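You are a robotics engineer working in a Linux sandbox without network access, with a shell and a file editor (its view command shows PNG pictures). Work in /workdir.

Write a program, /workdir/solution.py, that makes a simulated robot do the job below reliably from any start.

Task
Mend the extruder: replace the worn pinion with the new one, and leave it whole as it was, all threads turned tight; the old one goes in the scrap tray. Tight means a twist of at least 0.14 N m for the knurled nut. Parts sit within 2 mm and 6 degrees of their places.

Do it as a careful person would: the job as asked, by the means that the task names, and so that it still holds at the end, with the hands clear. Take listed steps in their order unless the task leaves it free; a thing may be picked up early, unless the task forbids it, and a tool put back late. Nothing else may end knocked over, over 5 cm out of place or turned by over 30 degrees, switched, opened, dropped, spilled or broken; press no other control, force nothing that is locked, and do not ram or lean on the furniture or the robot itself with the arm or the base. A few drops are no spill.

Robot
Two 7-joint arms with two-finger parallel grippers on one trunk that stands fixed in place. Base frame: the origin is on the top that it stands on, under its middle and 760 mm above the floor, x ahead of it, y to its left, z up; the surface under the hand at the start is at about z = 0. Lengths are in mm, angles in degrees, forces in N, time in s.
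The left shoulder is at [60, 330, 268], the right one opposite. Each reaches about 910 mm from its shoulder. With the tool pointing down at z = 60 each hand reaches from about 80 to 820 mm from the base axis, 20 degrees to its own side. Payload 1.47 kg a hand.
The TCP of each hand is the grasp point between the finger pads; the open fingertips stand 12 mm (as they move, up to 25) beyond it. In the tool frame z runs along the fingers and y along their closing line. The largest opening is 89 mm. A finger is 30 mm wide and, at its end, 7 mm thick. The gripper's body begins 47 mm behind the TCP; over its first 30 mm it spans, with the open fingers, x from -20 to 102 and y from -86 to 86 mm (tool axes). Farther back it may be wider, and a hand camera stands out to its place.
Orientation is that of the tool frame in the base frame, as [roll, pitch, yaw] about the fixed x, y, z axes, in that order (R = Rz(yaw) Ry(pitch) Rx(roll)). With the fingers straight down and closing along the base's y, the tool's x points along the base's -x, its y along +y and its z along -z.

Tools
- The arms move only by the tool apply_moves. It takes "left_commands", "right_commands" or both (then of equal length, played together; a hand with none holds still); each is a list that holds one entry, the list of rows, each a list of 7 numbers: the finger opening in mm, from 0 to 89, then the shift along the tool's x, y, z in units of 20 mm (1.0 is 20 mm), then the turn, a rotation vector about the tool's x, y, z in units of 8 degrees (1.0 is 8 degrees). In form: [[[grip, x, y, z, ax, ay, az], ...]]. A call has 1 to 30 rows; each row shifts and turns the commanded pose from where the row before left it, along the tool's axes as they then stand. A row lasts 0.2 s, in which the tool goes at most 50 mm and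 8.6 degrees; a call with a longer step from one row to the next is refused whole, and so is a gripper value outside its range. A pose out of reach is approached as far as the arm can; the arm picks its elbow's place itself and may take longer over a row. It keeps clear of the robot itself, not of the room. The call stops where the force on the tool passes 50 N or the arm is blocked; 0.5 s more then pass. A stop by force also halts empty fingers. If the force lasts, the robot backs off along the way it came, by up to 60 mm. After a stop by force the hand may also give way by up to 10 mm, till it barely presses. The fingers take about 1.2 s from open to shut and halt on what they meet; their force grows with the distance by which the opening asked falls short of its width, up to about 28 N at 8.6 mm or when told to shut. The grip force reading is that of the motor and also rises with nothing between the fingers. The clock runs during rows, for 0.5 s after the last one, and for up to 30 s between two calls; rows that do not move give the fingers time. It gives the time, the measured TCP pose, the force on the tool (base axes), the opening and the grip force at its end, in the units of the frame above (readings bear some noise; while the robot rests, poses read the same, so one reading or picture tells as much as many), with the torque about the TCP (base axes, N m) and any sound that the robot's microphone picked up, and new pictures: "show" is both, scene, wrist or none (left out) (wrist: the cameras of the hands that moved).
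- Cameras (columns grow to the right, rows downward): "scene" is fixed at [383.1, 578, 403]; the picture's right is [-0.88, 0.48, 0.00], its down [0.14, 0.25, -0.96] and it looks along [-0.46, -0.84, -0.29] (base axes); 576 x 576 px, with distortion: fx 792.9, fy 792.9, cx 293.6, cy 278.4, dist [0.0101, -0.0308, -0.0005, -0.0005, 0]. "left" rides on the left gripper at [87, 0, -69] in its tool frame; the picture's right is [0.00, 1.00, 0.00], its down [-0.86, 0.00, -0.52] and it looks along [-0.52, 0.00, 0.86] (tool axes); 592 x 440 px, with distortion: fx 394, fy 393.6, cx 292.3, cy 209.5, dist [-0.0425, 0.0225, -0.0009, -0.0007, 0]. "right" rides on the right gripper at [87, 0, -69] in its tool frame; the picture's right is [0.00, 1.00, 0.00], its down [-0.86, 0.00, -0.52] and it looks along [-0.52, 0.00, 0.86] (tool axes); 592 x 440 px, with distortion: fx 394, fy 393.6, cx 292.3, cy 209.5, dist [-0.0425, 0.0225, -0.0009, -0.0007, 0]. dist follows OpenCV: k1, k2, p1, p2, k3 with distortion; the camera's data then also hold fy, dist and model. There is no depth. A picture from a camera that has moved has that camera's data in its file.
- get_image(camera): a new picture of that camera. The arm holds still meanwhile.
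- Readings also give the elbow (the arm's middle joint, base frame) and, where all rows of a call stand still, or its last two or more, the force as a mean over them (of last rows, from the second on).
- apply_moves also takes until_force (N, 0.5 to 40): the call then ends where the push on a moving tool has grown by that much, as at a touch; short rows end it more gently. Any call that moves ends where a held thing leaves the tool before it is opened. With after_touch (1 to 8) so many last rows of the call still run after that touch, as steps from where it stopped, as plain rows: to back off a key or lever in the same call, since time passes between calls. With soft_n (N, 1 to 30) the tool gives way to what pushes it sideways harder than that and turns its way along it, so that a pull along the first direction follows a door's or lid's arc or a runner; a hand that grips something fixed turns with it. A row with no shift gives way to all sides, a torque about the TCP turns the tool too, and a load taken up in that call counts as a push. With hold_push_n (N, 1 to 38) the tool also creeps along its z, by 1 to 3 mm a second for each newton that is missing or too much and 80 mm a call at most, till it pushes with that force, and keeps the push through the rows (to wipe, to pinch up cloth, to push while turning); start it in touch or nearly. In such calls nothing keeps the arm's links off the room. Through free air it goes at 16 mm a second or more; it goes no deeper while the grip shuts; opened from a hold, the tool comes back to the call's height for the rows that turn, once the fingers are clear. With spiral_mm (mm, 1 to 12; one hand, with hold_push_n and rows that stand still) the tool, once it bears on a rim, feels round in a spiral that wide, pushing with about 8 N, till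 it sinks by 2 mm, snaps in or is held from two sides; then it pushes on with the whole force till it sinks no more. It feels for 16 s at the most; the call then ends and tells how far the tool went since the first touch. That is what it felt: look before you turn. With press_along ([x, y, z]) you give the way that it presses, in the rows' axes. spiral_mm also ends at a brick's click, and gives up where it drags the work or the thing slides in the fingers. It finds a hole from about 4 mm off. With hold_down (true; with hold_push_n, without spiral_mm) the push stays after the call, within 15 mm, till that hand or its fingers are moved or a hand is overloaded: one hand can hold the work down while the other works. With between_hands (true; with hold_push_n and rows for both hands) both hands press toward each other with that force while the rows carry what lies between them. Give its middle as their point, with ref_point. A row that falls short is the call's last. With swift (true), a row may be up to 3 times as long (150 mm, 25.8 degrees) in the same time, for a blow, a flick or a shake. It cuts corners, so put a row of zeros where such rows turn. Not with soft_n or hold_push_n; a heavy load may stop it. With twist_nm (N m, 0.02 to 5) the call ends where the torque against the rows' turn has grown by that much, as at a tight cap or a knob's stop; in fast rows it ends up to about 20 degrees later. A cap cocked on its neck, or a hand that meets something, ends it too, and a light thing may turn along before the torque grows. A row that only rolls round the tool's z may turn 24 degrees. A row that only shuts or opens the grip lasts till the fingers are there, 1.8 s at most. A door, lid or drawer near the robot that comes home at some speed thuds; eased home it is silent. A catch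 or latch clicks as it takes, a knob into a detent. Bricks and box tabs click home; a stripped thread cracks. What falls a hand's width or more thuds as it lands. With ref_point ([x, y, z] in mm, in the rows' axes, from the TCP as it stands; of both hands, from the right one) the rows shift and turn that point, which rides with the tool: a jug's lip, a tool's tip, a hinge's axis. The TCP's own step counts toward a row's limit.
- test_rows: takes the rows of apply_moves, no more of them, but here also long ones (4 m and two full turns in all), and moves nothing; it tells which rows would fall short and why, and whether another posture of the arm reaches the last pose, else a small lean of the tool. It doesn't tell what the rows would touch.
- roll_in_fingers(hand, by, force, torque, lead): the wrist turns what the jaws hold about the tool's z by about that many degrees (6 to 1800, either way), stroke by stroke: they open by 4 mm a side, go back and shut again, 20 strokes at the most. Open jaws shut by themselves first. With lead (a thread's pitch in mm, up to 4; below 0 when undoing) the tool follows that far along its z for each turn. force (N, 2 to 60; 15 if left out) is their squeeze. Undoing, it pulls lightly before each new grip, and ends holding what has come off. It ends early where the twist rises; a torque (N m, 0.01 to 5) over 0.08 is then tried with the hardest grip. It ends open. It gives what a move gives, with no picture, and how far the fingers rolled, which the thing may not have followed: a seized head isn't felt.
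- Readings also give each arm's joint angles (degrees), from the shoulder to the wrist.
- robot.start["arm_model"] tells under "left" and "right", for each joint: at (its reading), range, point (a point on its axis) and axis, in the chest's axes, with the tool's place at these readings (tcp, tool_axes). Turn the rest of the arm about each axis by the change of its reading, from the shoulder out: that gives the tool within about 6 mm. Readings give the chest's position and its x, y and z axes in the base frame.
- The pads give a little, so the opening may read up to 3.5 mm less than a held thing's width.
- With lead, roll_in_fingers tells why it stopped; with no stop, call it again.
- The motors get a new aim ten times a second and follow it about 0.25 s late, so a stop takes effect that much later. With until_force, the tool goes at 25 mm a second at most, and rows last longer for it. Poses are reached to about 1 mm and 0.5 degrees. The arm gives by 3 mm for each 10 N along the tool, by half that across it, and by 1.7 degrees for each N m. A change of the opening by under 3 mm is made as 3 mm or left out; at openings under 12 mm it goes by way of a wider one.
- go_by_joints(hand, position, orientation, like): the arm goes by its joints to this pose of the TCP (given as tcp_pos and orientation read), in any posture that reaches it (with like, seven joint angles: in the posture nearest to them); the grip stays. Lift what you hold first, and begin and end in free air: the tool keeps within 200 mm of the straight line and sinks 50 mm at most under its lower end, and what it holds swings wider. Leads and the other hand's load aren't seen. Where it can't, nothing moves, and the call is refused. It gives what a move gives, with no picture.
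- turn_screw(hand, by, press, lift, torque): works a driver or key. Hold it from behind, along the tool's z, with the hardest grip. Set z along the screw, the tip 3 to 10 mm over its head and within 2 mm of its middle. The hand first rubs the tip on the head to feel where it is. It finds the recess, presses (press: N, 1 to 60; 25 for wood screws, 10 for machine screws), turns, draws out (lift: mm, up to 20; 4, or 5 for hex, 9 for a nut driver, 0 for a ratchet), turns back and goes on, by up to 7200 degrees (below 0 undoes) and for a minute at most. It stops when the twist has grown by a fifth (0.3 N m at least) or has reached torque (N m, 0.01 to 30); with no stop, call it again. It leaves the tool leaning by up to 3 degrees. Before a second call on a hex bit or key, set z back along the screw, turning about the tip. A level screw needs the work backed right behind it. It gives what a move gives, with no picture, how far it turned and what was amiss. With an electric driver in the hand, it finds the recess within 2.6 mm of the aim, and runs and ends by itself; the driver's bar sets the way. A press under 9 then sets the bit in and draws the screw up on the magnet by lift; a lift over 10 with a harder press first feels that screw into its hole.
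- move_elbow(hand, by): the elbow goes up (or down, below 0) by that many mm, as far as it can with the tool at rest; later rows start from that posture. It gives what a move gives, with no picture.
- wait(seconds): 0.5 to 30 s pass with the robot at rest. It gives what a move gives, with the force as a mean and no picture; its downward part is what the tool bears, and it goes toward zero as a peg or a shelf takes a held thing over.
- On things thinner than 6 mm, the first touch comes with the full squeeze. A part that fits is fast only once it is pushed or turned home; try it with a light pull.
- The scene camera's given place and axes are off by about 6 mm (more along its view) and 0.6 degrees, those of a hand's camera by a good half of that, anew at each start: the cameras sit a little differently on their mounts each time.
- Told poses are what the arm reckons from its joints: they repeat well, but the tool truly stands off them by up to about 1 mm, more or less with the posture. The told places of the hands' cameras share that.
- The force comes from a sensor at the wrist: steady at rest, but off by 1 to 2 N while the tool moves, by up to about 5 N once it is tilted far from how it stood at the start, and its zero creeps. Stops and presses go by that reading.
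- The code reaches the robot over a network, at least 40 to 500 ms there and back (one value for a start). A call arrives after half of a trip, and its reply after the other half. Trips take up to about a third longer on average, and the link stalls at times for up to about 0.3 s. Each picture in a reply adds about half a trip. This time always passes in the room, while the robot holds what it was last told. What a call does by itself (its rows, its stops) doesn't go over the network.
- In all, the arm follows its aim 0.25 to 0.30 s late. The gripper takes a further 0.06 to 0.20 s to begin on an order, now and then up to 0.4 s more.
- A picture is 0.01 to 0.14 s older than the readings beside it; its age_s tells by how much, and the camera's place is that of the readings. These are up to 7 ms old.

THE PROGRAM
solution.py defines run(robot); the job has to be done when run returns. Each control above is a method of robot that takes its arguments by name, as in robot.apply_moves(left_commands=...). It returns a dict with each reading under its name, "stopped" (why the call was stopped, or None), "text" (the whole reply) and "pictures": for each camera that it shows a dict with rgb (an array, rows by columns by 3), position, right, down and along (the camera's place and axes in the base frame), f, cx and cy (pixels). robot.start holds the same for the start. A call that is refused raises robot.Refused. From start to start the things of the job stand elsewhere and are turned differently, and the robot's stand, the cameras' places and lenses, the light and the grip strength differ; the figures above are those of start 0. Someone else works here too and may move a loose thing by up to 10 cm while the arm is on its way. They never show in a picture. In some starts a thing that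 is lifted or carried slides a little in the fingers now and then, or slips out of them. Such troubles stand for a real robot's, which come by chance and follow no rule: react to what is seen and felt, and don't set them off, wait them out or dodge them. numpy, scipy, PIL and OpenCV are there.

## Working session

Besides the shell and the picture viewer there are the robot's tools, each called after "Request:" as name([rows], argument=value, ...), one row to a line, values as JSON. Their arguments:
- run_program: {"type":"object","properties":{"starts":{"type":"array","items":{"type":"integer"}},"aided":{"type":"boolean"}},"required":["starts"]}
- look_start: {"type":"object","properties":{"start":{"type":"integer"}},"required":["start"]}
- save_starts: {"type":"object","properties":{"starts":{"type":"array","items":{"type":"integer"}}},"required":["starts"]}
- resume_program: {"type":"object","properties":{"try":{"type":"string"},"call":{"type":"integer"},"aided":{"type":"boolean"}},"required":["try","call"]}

Start 0 reads:
t: 0.0
left_tcp_pos: [461.8, -26.4, 344.3]
left_orientation: [-180.0, 0.0, 180.0]
left_contact_force: [0.0, 0.0, -0.1]
left_torque: [-0.01, 0.01, 0.0]
left_grip_width: 88.9
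left_finger_force: 0.0
left_joint angles: [34.8, 12.3, 7.9, 82.7, -1.7, 85.1, -137.3]
left_elbow: [149.0, 259.0, 543.1]
right_tcp_pos: [334.2, -484.7, 276.4]
right_orientation: [-179.8, -0.1, 179.8]
right_contact_force: [-0.1, 0.0, 0.0]
right_torque: [0.0, -0.02, 0.0]
right_grip_width: 88.9
right_finger_force: 0.2
right_joint angles: [-57.6, -35.3, 22.4, 137.9, 12.9, 75.6, 137.9]
right_elbow: [7.1, -210.0, 535.1]
chest position: [-0.0, 0.1, 267.9]
chest axes: [[1.0, 0.0, 0.0], [0.0, 1.0, 0.0], [0.0, 0.0, 1.0]]
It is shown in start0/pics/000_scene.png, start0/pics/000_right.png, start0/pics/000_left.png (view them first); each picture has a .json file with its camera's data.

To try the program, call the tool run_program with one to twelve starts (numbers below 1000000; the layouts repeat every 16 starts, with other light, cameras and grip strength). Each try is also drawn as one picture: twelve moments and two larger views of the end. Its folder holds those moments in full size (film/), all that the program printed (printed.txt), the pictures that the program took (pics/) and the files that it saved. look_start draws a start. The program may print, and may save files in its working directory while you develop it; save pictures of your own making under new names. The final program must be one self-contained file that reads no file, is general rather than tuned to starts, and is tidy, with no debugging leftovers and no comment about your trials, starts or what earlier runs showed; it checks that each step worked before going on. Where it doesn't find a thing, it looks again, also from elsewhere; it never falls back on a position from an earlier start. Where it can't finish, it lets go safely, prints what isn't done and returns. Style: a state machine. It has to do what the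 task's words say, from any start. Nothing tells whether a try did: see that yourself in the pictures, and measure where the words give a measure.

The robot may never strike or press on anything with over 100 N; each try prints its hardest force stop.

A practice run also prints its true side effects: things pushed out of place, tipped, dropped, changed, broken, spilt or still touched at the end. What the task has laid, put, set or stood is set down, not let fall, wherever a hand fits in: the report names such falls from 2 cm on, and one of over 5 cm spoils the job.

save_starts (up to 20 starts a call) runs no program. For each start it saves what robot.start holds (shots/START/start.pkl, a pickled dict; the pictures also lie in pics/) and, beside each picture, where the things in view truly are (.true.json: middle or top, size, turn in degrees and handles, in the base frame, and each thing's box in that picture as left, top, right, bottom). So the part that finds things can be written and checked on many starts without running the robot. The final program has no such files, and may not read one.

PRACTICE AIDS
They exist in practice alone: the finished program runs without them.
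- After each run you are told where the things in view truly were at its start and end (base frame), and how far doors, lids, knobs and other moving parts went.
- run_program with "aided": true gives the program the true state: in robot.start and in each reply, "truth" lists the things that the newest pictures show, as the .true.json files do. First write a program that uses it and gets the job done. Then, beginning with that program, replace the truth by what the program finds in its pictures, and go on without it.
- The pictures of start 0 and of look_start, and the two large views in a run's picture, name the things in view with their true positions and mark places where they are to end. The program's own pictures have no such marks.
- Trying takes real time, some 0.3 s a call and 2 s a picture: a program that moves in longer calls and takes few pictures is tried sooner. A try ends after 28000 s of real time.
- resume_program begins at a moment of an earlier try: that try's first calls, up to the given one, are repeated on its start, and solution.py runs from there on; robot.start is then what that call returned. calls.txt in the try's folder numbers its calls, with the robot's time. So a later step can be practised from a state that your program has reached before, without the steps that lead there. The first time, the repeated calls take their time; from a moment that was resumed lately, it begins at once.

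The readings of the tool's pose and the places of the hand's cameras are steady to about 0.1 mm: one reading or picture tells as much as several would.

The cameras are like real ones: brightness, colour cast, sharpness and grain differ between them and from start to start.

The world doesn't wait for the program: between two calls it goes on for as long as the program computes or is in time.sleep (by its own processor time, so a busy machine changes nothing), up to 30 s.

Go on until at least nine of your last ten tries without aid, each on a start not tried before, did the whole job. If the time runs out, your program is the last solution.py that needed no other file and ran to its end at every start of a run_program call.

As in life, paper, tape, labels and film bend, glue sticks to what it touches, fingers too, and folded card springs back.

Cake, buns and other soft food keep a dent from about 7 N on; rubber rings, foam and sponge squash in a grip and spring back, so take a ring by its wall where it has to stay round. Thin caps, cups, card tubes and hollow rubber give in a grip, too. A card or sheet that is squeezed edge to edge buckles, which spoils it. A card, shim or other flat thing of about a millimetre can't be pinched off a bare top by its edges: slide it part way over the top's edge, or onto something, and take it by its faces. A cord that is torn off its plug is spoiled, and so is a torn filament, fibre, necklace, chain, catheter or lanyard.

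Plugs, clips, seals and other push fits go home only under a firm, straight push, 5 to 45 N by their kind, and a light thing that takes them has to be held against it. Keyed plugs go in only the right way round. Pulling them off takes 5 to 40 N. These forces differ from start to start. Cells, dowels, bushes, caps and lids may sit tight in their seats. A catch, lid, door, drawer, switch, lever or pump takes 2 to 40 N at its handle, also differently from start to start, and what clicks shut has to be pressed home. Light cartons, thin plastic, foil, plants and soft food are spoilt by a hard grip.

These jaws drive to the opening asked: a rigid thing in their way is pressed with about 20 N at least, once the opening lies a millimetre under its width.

```bash
cd /workdir; ls -laR . | head -50; cat start0/pics/*.json; nproc; free -g; python3 -c "import numpy, scipy, cv2, PIL, sys; print(sys.version, numpy.__version__, scipy.__version__, cv2.__version__, PIL.__version__)"; pip list 2>/dev/null
```

```text
.:
total 16
drwxr-xr-x  4 agent agent 4096 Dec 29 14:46 .
drwxr-xr-x 22 root  root  4096 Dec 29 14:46 ..
drwxr-xr-x  2 agent agent 4096 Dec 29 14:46 pics
drwxr-xr-x  3 agent agent 4096 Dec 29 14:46 start0

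./pics:
total 8
drwxr-xr-x 2 agent agent 4096 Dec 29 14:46 .
drwxr-xr-x 4 agent agent 4096 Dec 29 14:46 ..

./start0:
total 12
drwxr-xr-x 3 agent agent 4096 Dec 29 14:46 .
drwxr-xr-x 4 agent agent 4096 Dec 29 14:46 ..
drwxr-xr-x 2 agent agent 4096 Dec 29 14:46 pics

./start0/pics:
total 1136
drwxr-xr-x 2 agent agent   4096 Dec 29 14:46 .
drwxr-xr-x 3 agent agent   4096 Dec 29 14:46 ..
-rw-r--r-- 1 agent agent    273 Jan  1  1970 000_left.json
-rw-r--r-- 1 agent agent 341113 Jan  1  1970 000_left.png
-rw-r--r-- 1 agent agent    273 Jan  1  1970 000_right.json
-rw-r--r-- 1 agent agent 376624 Jan  1  1970 000_right.png
-rw-r--r-- 1 agent agent    274 Jan  1  1970 000_scene.json
-rw-r--r-- 1 agent agent 419013 Jan  1  1970 000_scene.png
{"position": [375.0, -26.2, 414.0], "right": [-0.0007, 1.0, 0.0012], "down": [0.8561, -0.0001, 0.5168], "along": [0.5168, 0.0014, -0.8561], "f": 394.0, "cx": 292.3, "cy": 209.5, "fy": 393.6, "dist": [-0.0425, 0.0225, -0.0009, -0.0007, 0], "model": "radial", "age_s": 0.034}{"position": [246.9, -484.8, 345.9], "right": [0.0031, 1.0, -0.001], "down": [0.8569, -0.0021, 0.5155], "along": [0.5155, -0.0025, -0.8569], "f": 394.0, "cx": 292.3, "cy": 209.5, "fy": 393.6, "dist": [-0.0425, 0.0225, -0.0009, -0.0007, 0], "model": "radial", "age_s": 0.04}{"position": [383.1, 578.0, 403.0], "right": [-0.8789, 0.477, 0.0], "down": [0.1378, 0.2539, -0.9574], "along": [-0.4567, -0.8414, -0.2889], "f": 792.9, "cx": 293.6, "cy": 278.4, "fy": 792.9, "dist": [0.0101, -0.0308, -0.0005, -0.0005, 0], "model": "radial", "age_s": 0.041}2
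               total        used        free      shared  buff/cache   available
Mem:               3           0           3           0           0           3
Swap:              0           0           0
3.13.15 (main, Aug  5 2026, 12:25:43) [GCC 15.3.0] 2.3.5 1.16.1 4.12.0 12.3.0
```

View /workdir/start0/pics/000_scene.png

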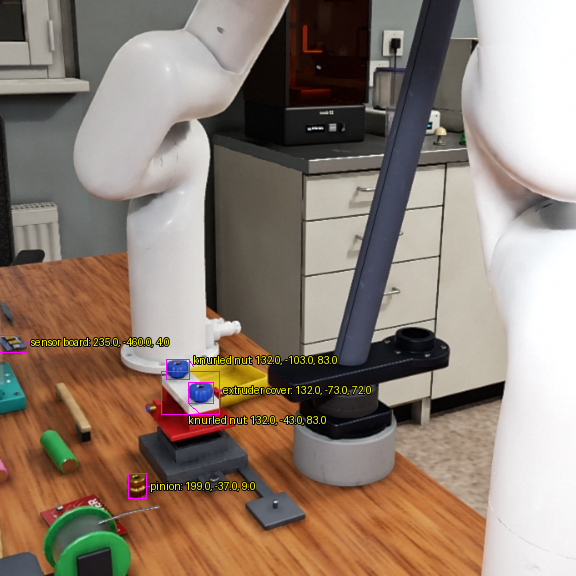

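View /workdir/start0/pics/000_right.png

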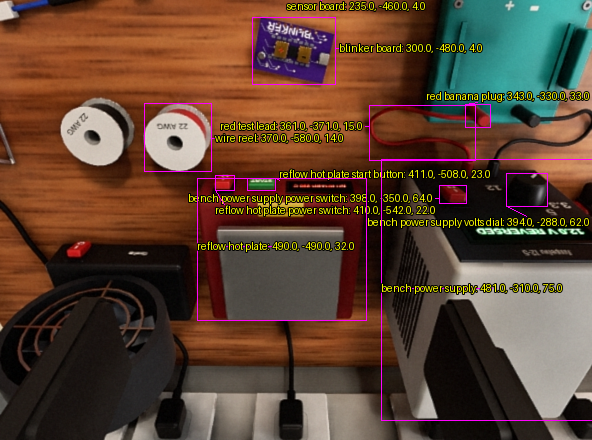

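View /workdir/start0/pics/000_left.png

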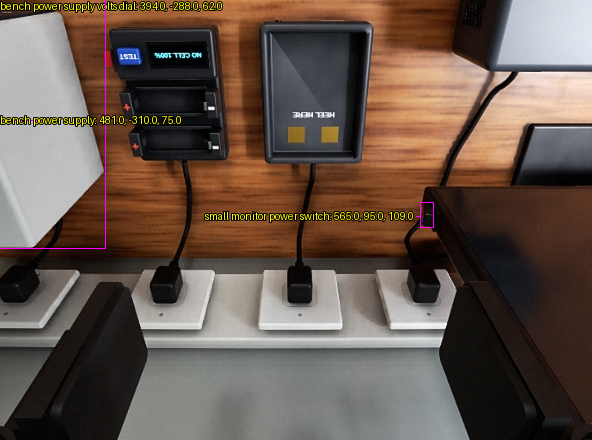

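Request:
save_starts(starts=[0,1,2,3,4,5,6,7,8,9,10,11,12,13,14,15])

```text
shots/0: start.pkl, pics/000_scene.true.json, pics/000_right.true.json, pics/000_left.true.json
shots/1: start.pkl, pics/000_scene.true.json, pics/000_right.true.json, pics/000_left.true.json
shots/2: start.pkl, pics/000_scene.true.json, pics/000_right.true.json, pics/000_left.true.json
shots/3: start.pkl, pics/000_scene.true.json, pics/000_right.true.json, pics/000_left.true.json
shots/4: start.pkl, pics/000_scene.true.json, pics/000_right.true.json, pics/000_left.true.json
shots/5: start.pkl, pics/000_scene.true.json, pics/000_right.true.json, pics/000_left.true.json
shots/6: start.pkl, pics/000_scene.true.json, pics/000_right.true.json, pics/000_left.true.json
shots/7: start.pkl, pics/000_scene.true.json, pics/000_right.true.json, pics/000_left.true.json
shots/8: start.pkl, pics/000_scene.true.json, pics/000_right.true.json, pics/000_left.true.json
shots/9: start.pkl, pics/000_scene.true.json, pics/000_right.true.json, pics/000_left.true.json
shots/10: start.pkl, pics/000_scene.true.json, pics/000_right.true.json, pics/000_left.true.json
shots/11: start.pkl, pics/000_scene.true.json, pics/000_right.true.json, pics/000_left.true.json
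shots/12: start.pkl, pics/000_scene.true.json, pics/000_right.true.json, pics/000_left.true.json
shots/13: start.pkl, pics/000_scene.true.json, pics/000_right.true.json, pics/000_left.true.json
shots/14: start.pkl, pics/000_scene.true.json, pics/000_right.true.json, pics/000_left.true.json
shots/15: start.pkl, pics/000_scene.true.json, pics/000_right.true.json, pics/000_left.true.json
```

Request:
look_start(start=1)

```text
t: 0.0
left_tcp_pos: [377.6, 103.2, 373.3]
left_orientation: [-180.0, 0.0, -180.0]
left_contact_force: [0.0, 0.1, 0.0]
left_torque: [-0.01, 0.0, 0.0]
left_grip_width: 88.8
left_finger_force: 0.1
left_joint angles: [51.0, -16.9, -12.7, 110.0, -3.7, 86.5, -141.0]
left_elbow: [45.9, 366.1, 562.9]
right_tcp_pos: [391.8, -248.1, 340.8]
right_orientation: [180.0, 0.2, -179.9]
right_contact_force: [0.1, 0.1, 0.0]
right_torque: [-0.01, 0.01, 0.0]
right_grip_width: 88.8
right_finger_force: 0.0
right_joint angles: [63.8, -35.3, -35.8, 122.9, -19.8, 87.0, -145.7]
right_elbow: [27.9, -464.1, 532.1]
chest position: [0.1, -0.0, 268.2]
chest axes: [[1.0, -0.0002, 0.0], [0.0002, 1.0, 0.0], [0.0, 0.0, 1.0]]
pictures: runs/002_start1/pics/000_scene.png, runs/002_start1/pics/000_right.png, runs/002_start1/pics/000_left.png
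```

```bash
cd /workdir; ls shots/0 shots/0/pics; cat shots/0/pics/000_scene.true.json; echo; python3 -c "
import pickle
d=pickle.load(open('shots/0/start.pkl','rb'))
for k,v in d.items():
    if k!='pictures': print(k,repr(v))
for k,v in d['pictures'].items(): print(k,{a:(b if a!='rgb' else b.shape) for a,b in v.items()})
"
python3 -c "
from PIL import Image
for j in range(4):
    im=Image.new('RGB',(1152,1152))
    for i in range(4):
        im.paste(Image.open(f'shots/{j*4+i}/pics/000_scene.png'),((i%2)*576,(i//2)*576))
    im.save(f'/tmp/m{j}.png')
"
```

```text
shots/0:
pics
start.pkl

shots/0/pics:
000_left.json
000_left.png
000_left.true.json
000_right.json
000_right.png
000_right.true.json
000_scene.json
000_scene.png
000_scene.true.json
{"time_s": 0.0, "things": [{"name": "pinion", "centre": [199.0, -37.0, 9.0], "size": [16.0, 16.0, 17.0], "yaw": 158.0, "tilt": 0, "foot_top_z": [0.0, 17.0], "box": [128, 473, 146, 498]}, {"name": "extruder cover", "centre": [132.0, -73.0, 72.0], "size": [76.0, 30.0, 8.0], "yaw": -90.0, "tilt": 0, "foot_top_z": [68.0, 76.0], "box": [161, 371, 219, 414]}, {"name": "knurled nut", "centre": [132.0, -43.0, 83.0], "size": [22.0, 22.0, 14.0], "yaw": -90.0, "tilt": 0, "foot_top_z": [76.0, 90.0], "box": [188, 382, 213, 403]}, {"name": "knurled nut", "centre": [132.0, -103.0, 83.0], "size": [22.0, 22.0, 14.0], "yaw": -90.0, "tilt": 0, "foot_top_z": [76.0, 90.0], "box": [166, 359, 189, 379]}, {"name": "bench power supply power switch", "centre": [398.0, -350.0, 64.0], "handles": [[394.0, -350.0, 64.0]], "moves": "turns", "axis": [0.0, 1.0, 0.0], "pivot": [401.0, -350.0, 65.0], "now": -12.0, "shut_open": [-12.0, 12.0]}, {"name": "reflow hot plate start button", "centre": [411.0, -508.0, 23.0], "handles": [[409.0, -508.0, 23.0]], "moves": "slides",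 "axis": [1.0, 0.0, 0.0], "now": -0.0, "shut_open": [0.0, 3.0]}, {"name": "reflow hot plate power switch", "centre": [410.0, -542.0, 22.0], "handles": [[406.0, -542.0, 22.0]], "moves": "turns", "axis": [0.0, 1.0, 0.0], "pivot": [413.0, -542.0, 23.0], "now": -12.0, "shut_open": [-12.0, 12.0]}, {"name": "blinker board", "centre": [300.0, -480.0, 4.0], "size": [60.0, 40.0, 8.0], "yaw": -102.0, "tilt": 0, "foot_top_z": [0.0, 8.0]}, {"name": "wire reel", "centre": [370.0, -580.0, 14.0], "size": [52.0, 52.0, 28.0], "yaw": -90.0, "tilt": 0, "foot_top_z": [0.0, 28.0]}, {"name": "small monitor power switch", "centre": [565.0, 95.0, 109.0], "handles": [[565.0, 91.0, 109.0]], "moves": "turns", "axis": [-1.0, 0.0, 0.0], "pivot": [565.0, 98.0, 110.0], "now": -12.0, "shut_open": [-12.0, 12.0]}, {"name": "red test lead", "centre": [361.0, -371.0, 15.0], "corners": [[387.0, -322.0, 20.0], [343.0, -336.0, 40.0], [349.0, -404.0, 8.0], [373.0, -406.0, 2.0]], "top_z": 40.0}, {"name": "red banana plug", "centre": [343.0, -330.0, 33.0], "size": [10.0, 10.0, 28.0], "yaw": -90.0, "tilt": 0, "foot_top_z": [19.0, 47.0]}, {"name": "sensor board", "centre": [235.0, -460.0, 4.0], "size": [50.0, 26.0, 8.0], "yaw": -85.0, "tilt": 0, "foot_top_z": [0.0, 8.0], "box": [-3, 335, 27, 352]}, {"name": "reflow hot plate", "centre": [490.0, -490.0, 32.0], "size": [150.0, 150.0, 64.0], "yaw": -90.0, "tilt": 0, "foot_top_z": [0.0, 64.0]}, {"name": "bench power supply volts dial", "centre": [394.0, -288.0, 62.0], "handles": [[390.0, -288.0, 62.0]], "moves": "turns", "axis": [1.0, 0.0, 0.0], "pivot": [403.0, -288.0, 62.0], "now": 0.0, "shut_open": [0.0, 270.0]}, {"name": "bench power supply", "centre": [481.0, -310.0, 75.0], "size": [130.0, 187.0, 150.0], "yaw": -90.0, "tilt": 0, "foot_top_z": [0.0, 150.0]}]}
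stopped None
text 't: 0.0\nleft_tcp_pos: [461.8, -26.4, 344.3]\nleft_orientation: [-180.0, 0.0, 180.0]\nleft_contact_force: [0.0, 0.0, -0.1]\nleft_torque: [-0.01, 0.01, 0.0]\nleft_grip_width: 88.9\nleft_finger_force: 0.0\nleft_joint angles: [34.8, 12.3, 7.9, 82.7, -1.7, 85.1, -137.3]\nleft_elbow: [149.0, 259.0, 543.1]\nright_tcp_pos: [334.2, -484.7, 276.4]\nright_orientation: [-179.8, -0.1, 179.8]\nright_contact_force: [-0.1, 0.0, 0.0]\nright_torque: [0.0, -0.02, 0.0]\nright_grip_width: 88.9\nright_finger_force: 0.2\nright_joint angles: [-57.6, -35.3, 22.4, 137.9, 12.9, 75.6, 137.9]\nright_elbow: [7.1, -210.0, 535.1]\nchest position: [-0.0, 0.1, 267.9]\nchest axes: [[1.0, 0.0, 0.0], [0.0, 1.0, 0.0], [0.0, 0.0, 1.0]]'
t 0.0
left_tcp_pos [461.8, -26.4, 344.3]
left_orientation [-180.0, 0.0, 180.0]
left_contact_force [0.0, 0.0, -0.1]
left_torque [-0.01, 0.01, 0.0]
left_grip_width 88.9
left_finger_force 0.0
left_joint angles [34.8, 12.3, 7.9, 82.7, -1.7, 85.1, -137.3]
left_elbow [149.0, 259.0, 543.1]
right_tcp_pos [334.2, -484.7, 276.4]
right_orientation [-179.8, -0.1, 179.8]
right_contact_force [-0.1, 0.0, 0.0]
right_torque [0.0, -0.02, 0.0]
right_grip_width 88.9
right_finger_force 0.2
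right_joint angles [-57.6, -35.3, 22.4, 137.9, 12.9, 75.6, 137.9]
right_elbow [7.1, -210.0, 535.1]
chest position [-0.0, 0.1, 267.9]
chest axes [[1.0, 0.0, 0.0], [0.0, 1.0, 0.0], [0.0, 0.0, 1.0]]
arm_model {'left': {'at': [34.84, 12.29, 7.89, 82.73, -1.66, 85.08, -137.3], 'range': [[-175.0, 175.0], [-116.0, 118.0], [-175.0, 175.0], [-3.0, 181.0], [-175.0, 175.0], [-95.0, 178.0], [-175.0, 175.0]], 'point': [[60.0, 330.0, 0.0], [60.0, 330.0, 0.0], [111.2, 294.4, 286.3], [148.8, 259.4, 275.3], [406.0, 25.2, 323.2], [406.0, 25.2, 323.2], [461.8, -26.4, 226.2]], 'axis': [[0.0, 0.0, -1.0], [0.5712, 0.8208, 0.0], [-0.1747, 0.1216, -0.9771], [0.676, 0.7364, -0.0292], [-0.7323, 0.6756, 0.0855], [0.6781, 0.735, -0.0004], [0.0, 0.0005, 1.0]], 'slides': [False, False, False, False, False, False, False], 'tcp': [461.8, -26.4, 76.4], 'tool_axes': [[-1.0, -0.0002, 0.0], [-0.0002, 1.0, -0.0005], [0.0, -0.0005, -1.0]]}, 'right': {'at': [-57.59, -35.3, 22.37, 137.94, 12.94, 75.59, 137.92], 'range': [[-175.0, 175.0], [-116.0, 118.0], [-175.0, 175.0], [-3.0, 181.0], [-175.0, 175.0], [-95.0, 178.0], [-175.0, 175.0]], 'point': [[60.0, -330.0, 0.0], [60.0, -330.0, 0.0], [-30.7, -187.1, 239.2], [7.4, -209.8, 267.2], [278.3, -432.9, 255.4], [278.3, -432.9, 255.4], [334.4, -484.3, 158.5]], 'axis': [[0.0, 0.0, 1.0], [0.8442, 0.536, 0.0], [-0.3097, 0.4878, 0.8161], [0.6142, 0.7579, -0.2199], [0.7161, -0.6524, -0.248], [0.6729, 0.7398, -0.003], [-0.0014, -0.0028, -1.0]], 'slides': [False, False, False, False, False, False, False], 'tcp': [334.2, -484.7, 8.7], 'tool_axes': [[-1.0, 0.0036, 0.0013], [0.0036, 1.0, -0.0028], [-0.0014, -0.0028, -1.0]]}}
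scene {'position': array([383.1, 578. , 403. ]), 'right': array([-0.8789,  0.477 ,  0.    ]), 'down': array([ 0.1378,  0.2539, -0.9574]), 'along': array([-0.4567, -0.8414, -0.2889]), 'f': 792.9, 'cx': 293.6, 'cy': 278.4, 'fy': 792.9, 'dist': array([ 0.0101, -0.0308, -0.0005, -0.0005,  0.    ]), 'model': 'radial', 'age_s': 0.041, 'rgb': (576, 576, 3)}
right {'position': array([ 246.9, -484.8,  345.9]), 'right': array([ 0.0031,  1.    , -0.001 ]), 'down': array([ 0.8569, -0.0021,  0.5155]), 'along': array([ 0.5155, -0.0025, -0.8569]), 'f': 394.0, 'cx': 292.3, 'cy': 209.5, 'fy': 393.6, 'dist': array([-0.0425,  0.0225, -0.0009, -0.0007,  0.    ]), 'model': 'radial', 'age_s': 0.04, 'rgb': (440, 592, 3)}
left {'position': array([375. , -26.2, 414. ]), 'right': array([-7.0e-04,  1.0e+00,  1.2e-03]), 'down': array([ 8.561e-01, -1.000e-04,  5.168e-01]), 'along': array([ 0.5168,  0.0014, -0.8561]), 'f': 394.0, 'cx': 292.3, 'cy': 209.5, 'fy': 393.6, 'dist': array([-0.0425,  0.0225, -0.0009, -0.0007,  0.    ]), 'model': 'radial', 'age_s': 0.034, 'rgb': (440, 592, 3)}
```

View /tmp/m0.png

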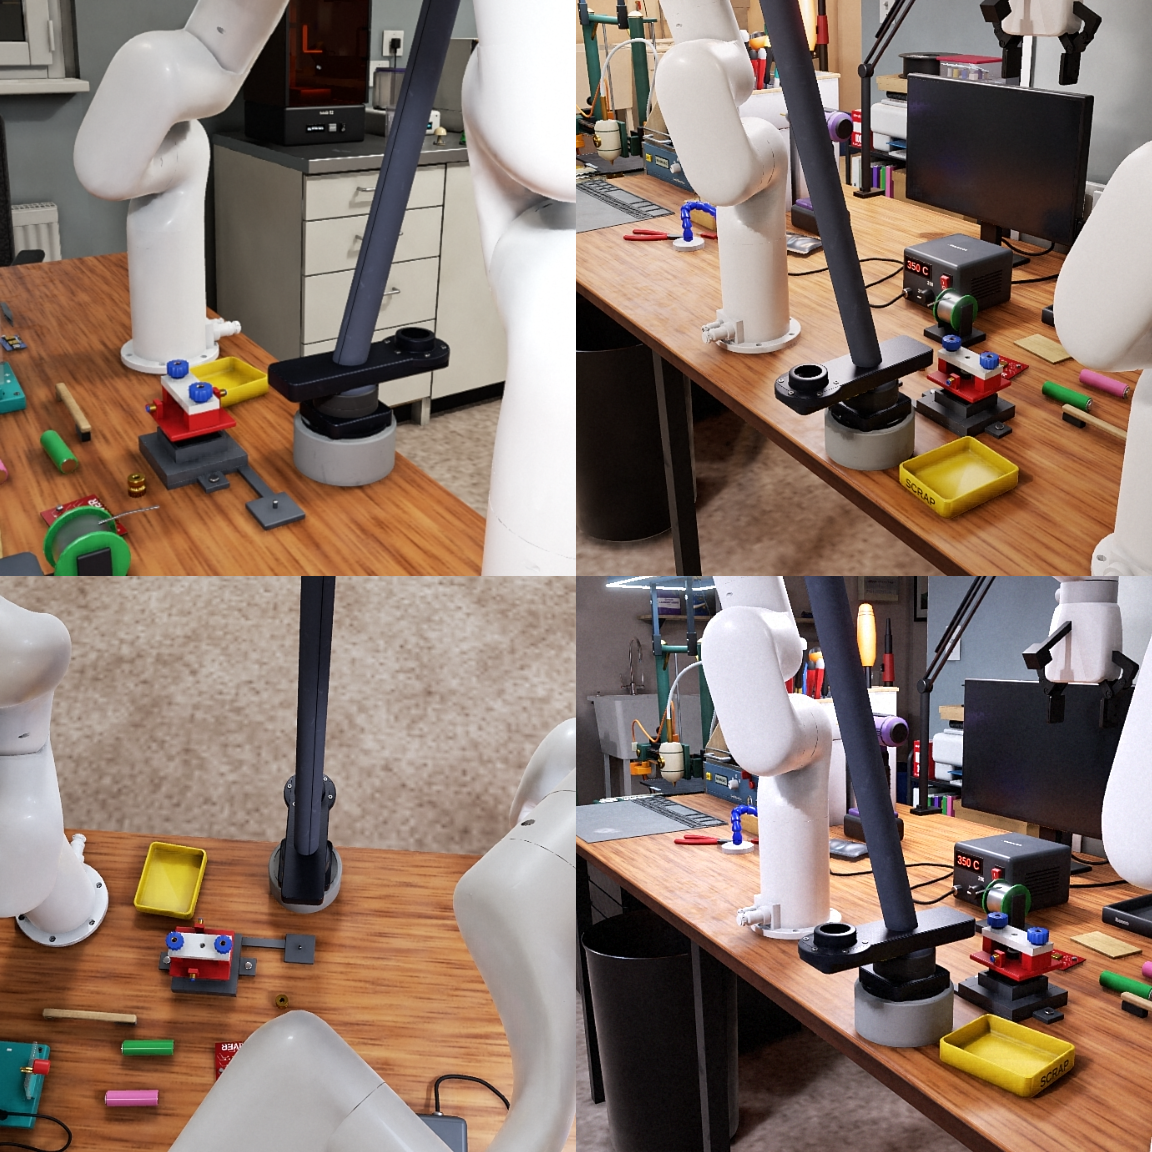

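View /tmp/m1.png

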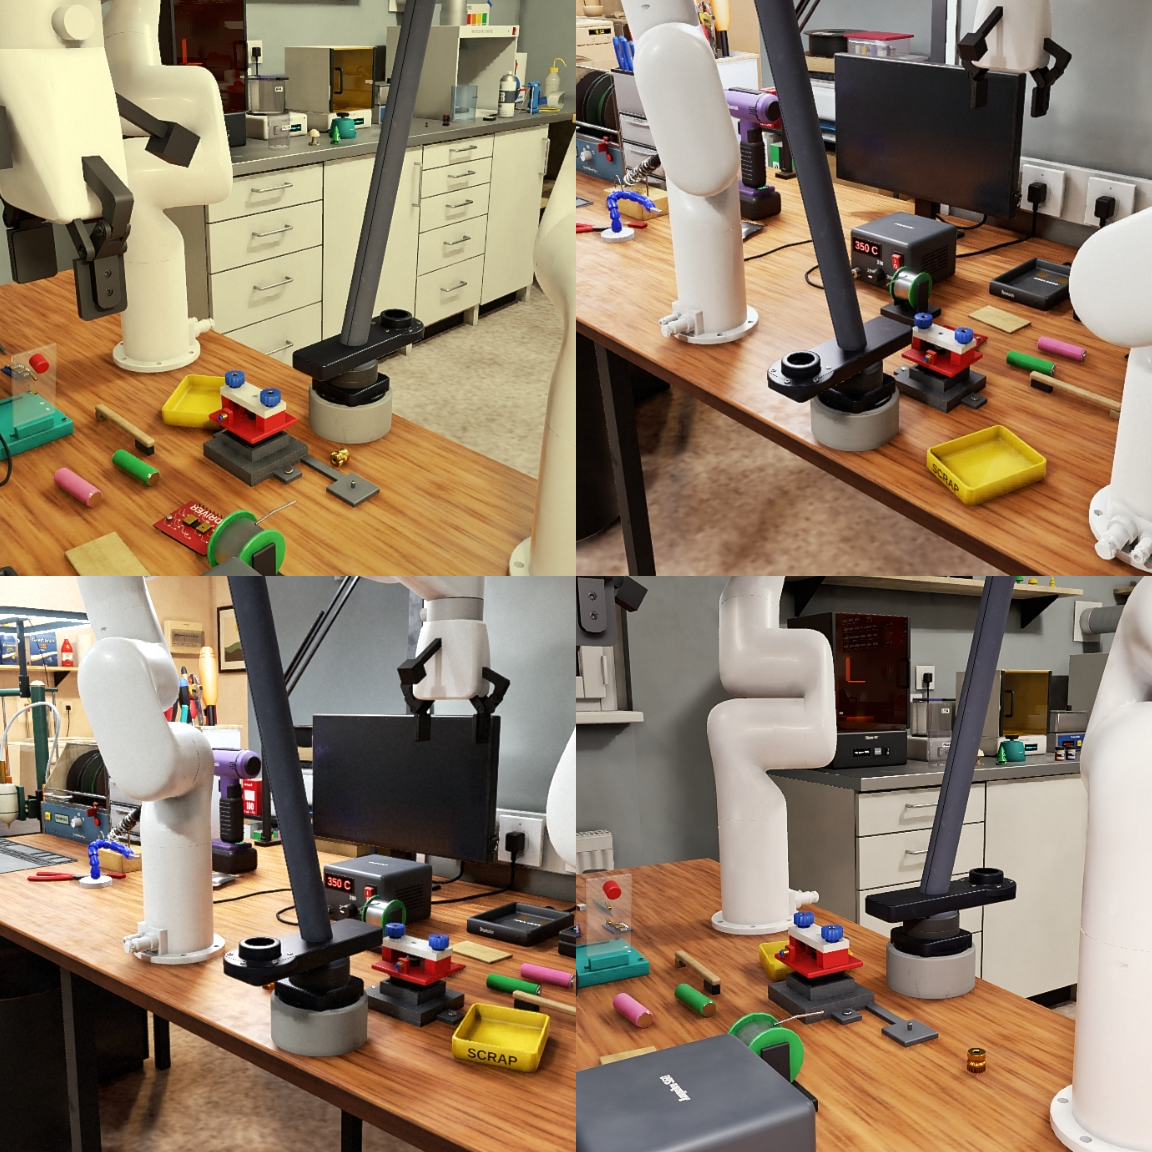

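View /tmp/m2.png

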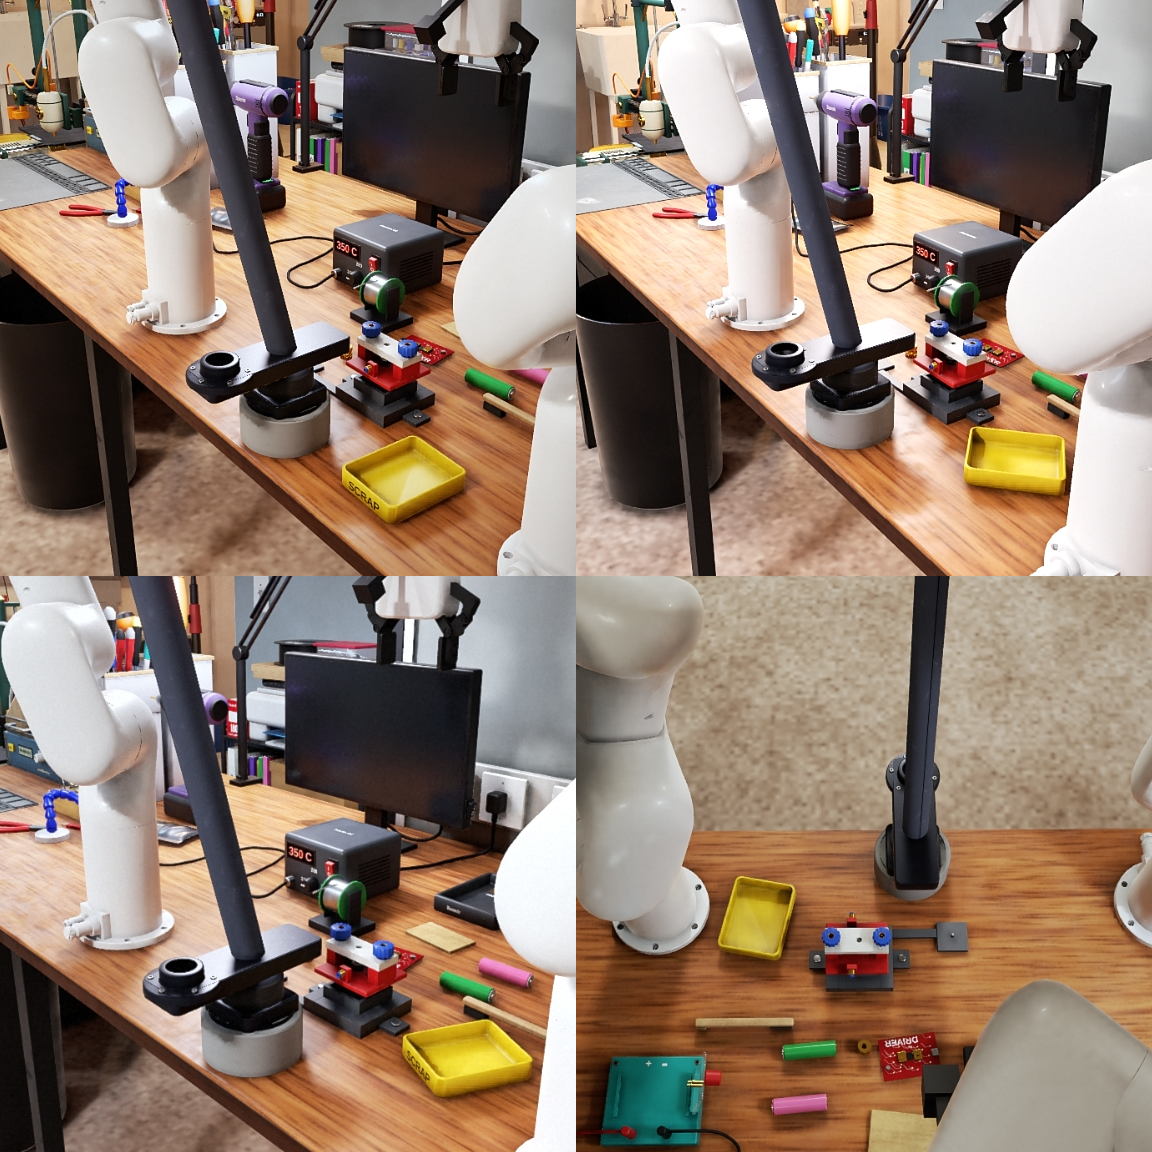

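View /tmp/m3.png

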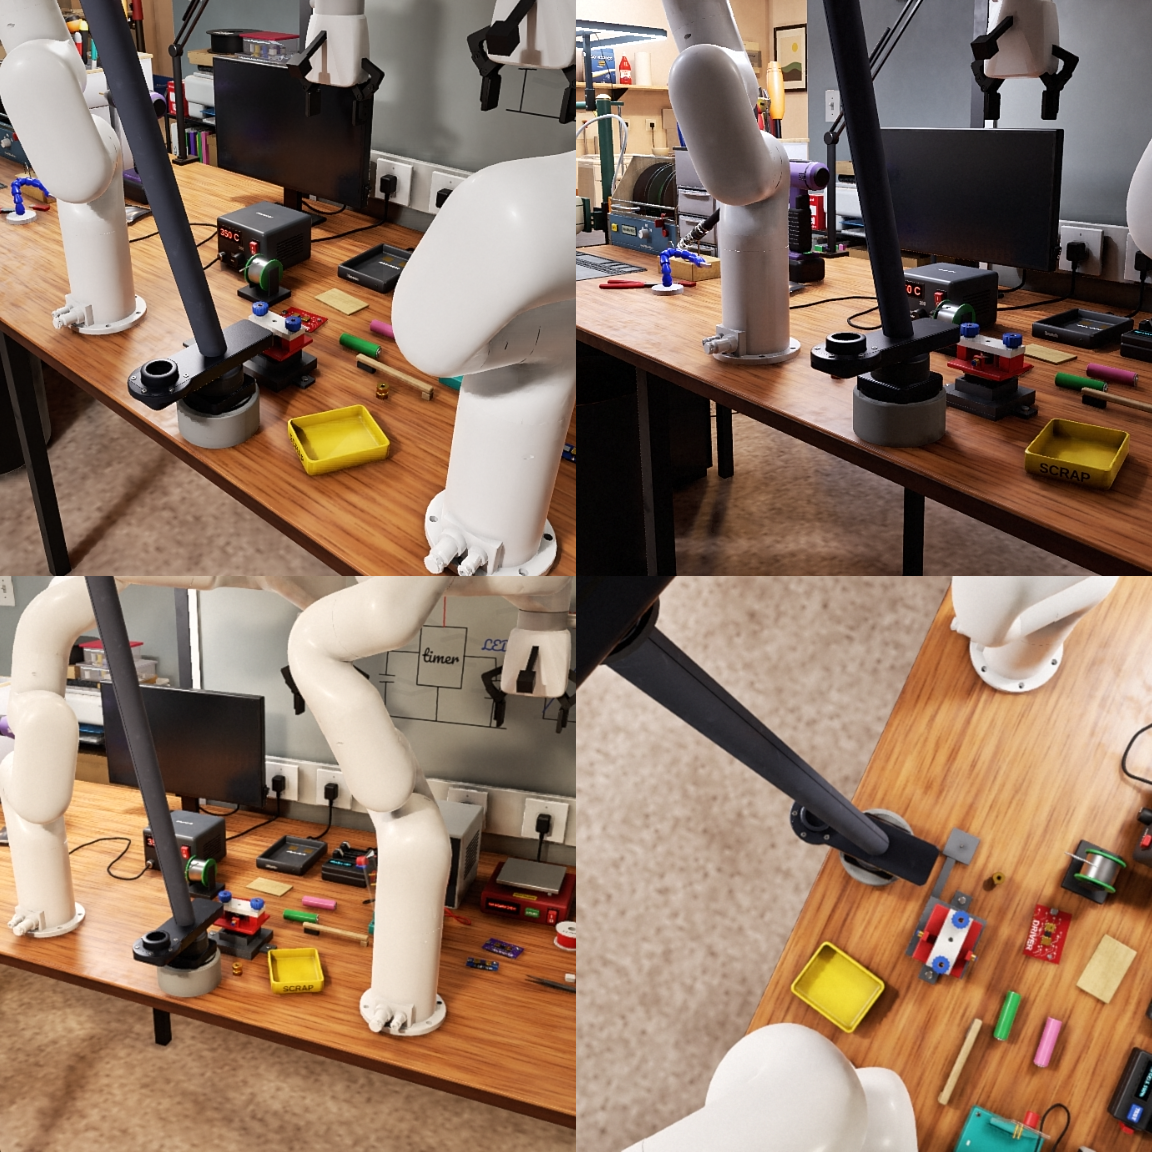

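```bash
cd /workdir; python3 -c "
import json,pickle
names=set()
for s in range(16):
    d=pickle.load(open(f'shots/{s}/start.pkl','rb'))
    t=json.load(open(f'shots/{s}/pics/000_scene.true.json'))['things']
    print(s,'L',d['left_tcp_pos'],'R',d['right_tcp_pos'],'cam',d['pictures']['scene']['position'],d['pictures']['scene']['f'],d['pictures']['scene']['rgb'].shape, d['pictures']['left']['f'],d['pictures']['left']['rgb'].shape)
    for x in t:
        names.add(x['name'])
        if any(k in x['name'] for k in ['pinion','extruder','nut','scrap']): print('    ',x['name'],x['centre'],x.get('size'),x.get('yaw'))
print(names)
"
```

```text
0 L [461.8, -26.4, 344.3] R [334.2, -484.7, 276.4] cam [383.1 578.  403. ] 792.9 (576, 576, 3) 394.0 (440, 592, 3)
     pinion [199.0, -37.0, 9.0] [16.0, 16.0, 17.0] 158.0
     extruder cover [132.0, -73.0, 72.0] [76.0, 30.0, 8.0] -90.0
     knurled nut [132.0, -43.0, 83.0] [22.0, 22.0, 14.0] -90.0
     knurled nut [132.0, -103.0, 83.0] [22.0, 22.0, 14.0] -90.0
1 L [377.6, 103.2, 373.3] R [391.8, -248.1, 340.8] cam [-484.6 -590.6  487.2] 792.9 (576, 576, 3) 394.0 (440, 592, 3)
     extruder cover [132.0, -23.0, 72.0] [76.0, 30.0, 8.0] -90.0
     knurled nut [132.0, 7.0, 83.0] [22.0, 22.0, 14.0] -90.0
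     knurled nut [132.0, -53.0, 83.0] [22.0, 22.0, 14.0] -90.0
     worn pinion [132.0, -20.0, 59.0] [16.0, 16.0, 17.0] -90.0Traceback (most recent call last):
  File "<string>", line 10, in <module>
    if any(k in x['name'] for k in ['pinion','extruder','nut','scrap']): print('    ',x['name'],x['centre'],x.get('size'),x.get('yaw'))
                                                                                                ~^^^^^^^^^^
KeyError: 'centre'
```

```bash
cd /workdir; python3 -c "
import json,pickle
names=set()
for s in range(16):
    d=pickle.load(open(f'shots/{s}/start.pkl','rb'))
    t=json.load(open(f'shots/{s}/pics/000_scene.true.json'))['things']
    print(s,'L',d['left_tcp_pos'],'R',d['right_tcp_pos'],'cam',d['pictures']['scene']['position'],d['pictures']['scene']['f'], d['pictures']['left']['f'])
    for x in t:
        names.add(x['name'])
        if any(k in x['name'] for k in ['pinion','extruder','scrap']): print('    ',x['name'],x.get('centre'),x.get('size'),x.get('yaw'), x if 'centre' not in x else '')
print(names)
"
```

```text
0 L [461.8, -26.4, 344.3] R [334.2, -484.7, 276.4] cam [383.1 578.  403. ] 792.9 394.0
     pinion [199.0, -37.0, 9.0] [16.0, 16.0, 17.0] 158.0 
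     extruder cover [132.0, -73.0, 72.0] [76.0, 30.0, 8.0] -90.0 
1 L [377.6, 103.2, 373.3] R [391.8, -248.1, 340.8] cam [-484.6 -590.6  487.2] 792.9 394.0
     extruder cover [132.0, -23.0, 72.0] [76.0, 30.0, 8.0] -90.0 
     worn pinion [132.0, -20.0, 59.0] [16.0, 16.0, 17.0] -90.0 
     scrap None [74.0, 94.0] -94.0 {'name': 'scrap', 'top': [24.0, -114.0, 4.0], 'size': [74.0, 94.0], 'yaw': -94.0}
2 L [462.3, -22.5, 359.6] R [439.6, -478.8, 310.2] cam [ 463.    14.3 1008.3] 792.9 394.0
     pinion [178.0, -18.0, 9.0] [16.0, 16.0, 17.0] -119.0 
     extruder cover [132.0, -123.0, 72.0] [76.0, 30.0, 8.0] -90.0 
     scrap None [74.0, 94.0] -96.0 {'name': 'scrap', 'top': [18.0, -184.0, 4.0], 'size': [74.0, 94.0], 'yaw': -96.0}
3 L [430.7, 168.9, 279.1] R [419.8, -195.2, 284.4] cam [-436.9 -592.1  372.8] 792.9 394.0
     extruder cover [132.0, -23.0, 72.0] [76.0, 30.0, 8.0] -90.0 
     worn pinion [132.0, -20.0, 59.0] [16.0, 16.0, 17.0] -90.0 
     scrap None [74.0, 94.0] 12.0 {'name': 'scrap', 'top': [30.0, -118.0, 4.0], 'size': [74.0, 94.0], 'yaw': 12.0}
4 L [381.7, 87.1, 293.2] R [392.7, -245.0, 333.0] cam [586.4 534.3 447.3] 746.8 394.0
     pinion [74.0, 54.0, 8.0] [16.0, 16.0, 17.0] -87.0 
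     extruder cover [132.0, -23.0, 72.0] [76.0, 30.0, 8.0] -90.0 
     worn pinion [132.0, -20.0, 59.0] [16.0, 16.0, 17.0] -90.0 
     scrap None [74.0, 94.0] -54.0 {'name': 'scrap', 'top': [107.0, -147.0, 4.0], 'size': [74.0, 94.0], 'yaw': -54.0}
5 L [385.9, 64.3, 306.8] R [387.6, -336.5, 286.8] cam [-571.9 -519.2  498. ] 792.9 394.0
     extruder cover [132.0, -23.0, 72.0] [76.0, 30.0, 8.0] -90.0 
     worn pinion [132.0, -20.0, 59.0] [16.0, 16.0, 17.0] -90.0 
     scrap None [74.0, 94.0] -109.0 {'name': 'scrap', 'top': [26.0, -159.0, 4.0], 'size': [74.0, 94.0], 'yaw': -109.0}
6 L [376.0, 109.4, 297.3] R [401.5, -231.2, 283.4] cam [-530.5 -519.2  336.4] 754.6 394.0
     pinion [53.0, 137.0, 9.0] [16.0, 16.0, 17.0] -105.0 
     extruder cover [132.0, -23.0, 72.0] [76.0, 30.0, 8.0] -90.0 
     worn pinion [132.0, -20.0, 59.0] [16.0, 16.0, 17.0] -90.0 
     scrap None [74.0, 94.0] -70.0 {'name': 'scrap', 'top': [114.0, -146.0, 4.0], 'size': [74.0, 94.0], 'yaw': -70.0}
7 L [382.4, 84.9, 366.3] R [358.1, -159.3, 339.6] cam [511.1 671.7 331.1] 792.9 394.0
     pinion [95.0, 189.0, 9.0] [16.0, 16.0, 17.0] 131.0 
     extruder cover [132.0, -23.0, 72.0] [76.0, 30.0, 8.0] -90.0 
     worn pinion [132.0, -20.0, 59.0] [16.0, 16.0, 17.0] -90.0 
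8 L [381.2, 91.2, 322.0] R [353.5, -298.2, 324.0] cam [-446.2 -609.9  505.6] 792.9 394.0
     pinion [165.0, 89.0, 9.0] [16.0, 16.0, 17.0] -128.0 
     extruder cover [132.0, -23.0, 72.0] [76.0, 30.0, 8.0] -90.0 
     worn pinion [132.0, -20.0, 59.0] [16.0, 16.0, 17.0] -90.0 
     scrap None [74.0, 94.0] -93.0 {'name': 'scrap', 'top': [36.0, -149.0, 4.0], 'size': [74.0, 94.0], 'yaw': -93.0}
9 L [375.4, 111.1, 336.4] R [450.5, -352.7, 298.8] cam [-416.5 -656.8  495.1] 792.9 394.0
     pinion [161.0, 97.0, 9.0] [16.0, 16.0, 17.0] -98.0 
     extruder cover [132.0, -23.0, 72.0] [76.0, 30.0, 8.0] -90.0 
     worn pinion [132.0, -20.0, 59.0] [16.0, 16.0, 17.0] -90.0 
     scrap None [74.0, 94.0] -136.0 {'name': 'scrap', 'top': [95.0, -167.0, 4.0], 'size': [74.0, 94.0], 'yaw': -136.0}
10 L [373.2, 116.2, 350.5] R [451.7, -258.6, 295.1] cam [-438.7 -529.8  437.8] 792.9 394.0
     extruder cover [132.0, -23.0, 72.0] [76.0, 30.0, 8.0] -90.0 
     worn pinion [132.0, -20.0, 59.0] [16.0, 16.0, 17.0] -90.0 
     scrap None [74.0, 94.0] -115.0 {'name': 'scrap', 'top': [129.0, -163.0, 4.0], 'size': [74.0, 94.0], 'yaw': -115.0}
11 L [462.6, -14.8, 348.9] R [421.8, -482.2, 286.3] cam [468.4 -65.6 968.3] 792.9 394.0
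     pinion [245.0, -65.0, 9.0] [16.0, 16.0, 17.0] 126.0 
     extruder cover [132.0, -73.0, 72.0] [76.0, 30.0, 8.0] -90.0 
     scrap None [74.0, 94.0] -101.0 {'name': 'scrap', 'top': [77.0, -201.0, 4.0], 'size': [74.0, 94.0], 'yaw': -101.0}
12 L [429.6, 171.8, 286.6] R [348.0, -179.8, 359.7] cam [-428.3 -508.8  523.5] 661.0 394.0
     pinion [178.0, -118.0, 9.0] [16.0, 16.0, 17.0] -33.0 
     extruder cover [132.0, 27.0, 72.0] [76.0, 30.0, 8.0] -90.0 
     worn pinion [132.0, 30.0, 59.0] [16.0, 16.0, 17.0] -90.0 
     scrap None [74.0, 94.0] -119.0 {'name': 'scrap', 'top': [63.0, -135.0, 4.0], 'size': [74.0, 94.0], 'yaw': -119.0}
13 L [376.0, 110.3, 344.0] R [392.2, -245.9, 314.1] cam [-560.4 -500.1  320.7] 741.5 394.0
     pinion [67.0, 169.0, 9.0] [16.0, 16.0, 17.0] 94.0 
     extruder cover [132.0, -23.0, 72.0] [76.0, 30.0, 8.0] -90.0 
     worn pinion [132.0, -20.0, 59.0] [16.0, 16.0, 17.0] -90.0 
     scrap None [74.0, 94.0] -75.0 {'name': 'scrap', 'top': [62.0, -179.0, 4.0], 'size': [74.0, 94.0], 'yaw': -75.0}
14 L [462.4, -29.1, 333.2] R [436.4, -409.3, 358.1] cam [-890.2 -591.8  682. ] 792.9 394.0
     pinion [47.0, -60.0, 9.0] [16.0, 16.0, 17.0] 45.0 
     extruder cover [132.0, -23.0, 72.0] [76.0, 30.0, 8.0] -90.0 
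     worn pinion [132.0, -20.0, 59.0] [16.0, 16.0, 17.0] -90.0 
     scrap None [74.0, 94.0] -60.0 {'name': 'scrap', 'top': [78.0, -147.0, 4.0], 'size': [74.0, 94.0], 'yaw': -60.0}
15 L [391.3, -17.6, 372.2] R [361.1, -505.4, 312.2] cam [  20.2  -70.4 1067.2] 792.9 394.0
     pinion [164.0, 31.0, 9.0] [16.0, 16.0, 17.0] 107.0 
     extruder cover [132.0, -73.0, 72.0] [76.0, 30.0, 8.0] -90.0 
     scrap None [74.0, 94.0] -102.0 {'name': 'scrap', 'top': [28.0, -188.0, 4.0], 'size': [74.0, 94.0], 'yaw': -102.0}
{'bench power supply', 'sensor board', 'soldering station heat dial', 'drill charging dock', 'charger front sprung contact', 'bench power supply volts dial', 'worn pinion', 'bench power supply power switch', 'soldering station power switch', 'black banana plug', 'reflow hot plate power switch', 'test cradle clamp', 'black test lead', 'knurled nut', 'solder reel', 'wire reel', 'small monitor power switch', 'fume extractor rotor', 'cell charger test button', 'charger rear sprung contact', 'plywood tag', 'red test lead', 'blinker board', 'red banana plug', 'soldering station', 'extruder cover', 'pinion', 'idler roller', 'reflow hot plate', 'cell charger power switch', 'cell charger', 'scrap', 'small monitor', 'reflow hot plate start button'}
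```

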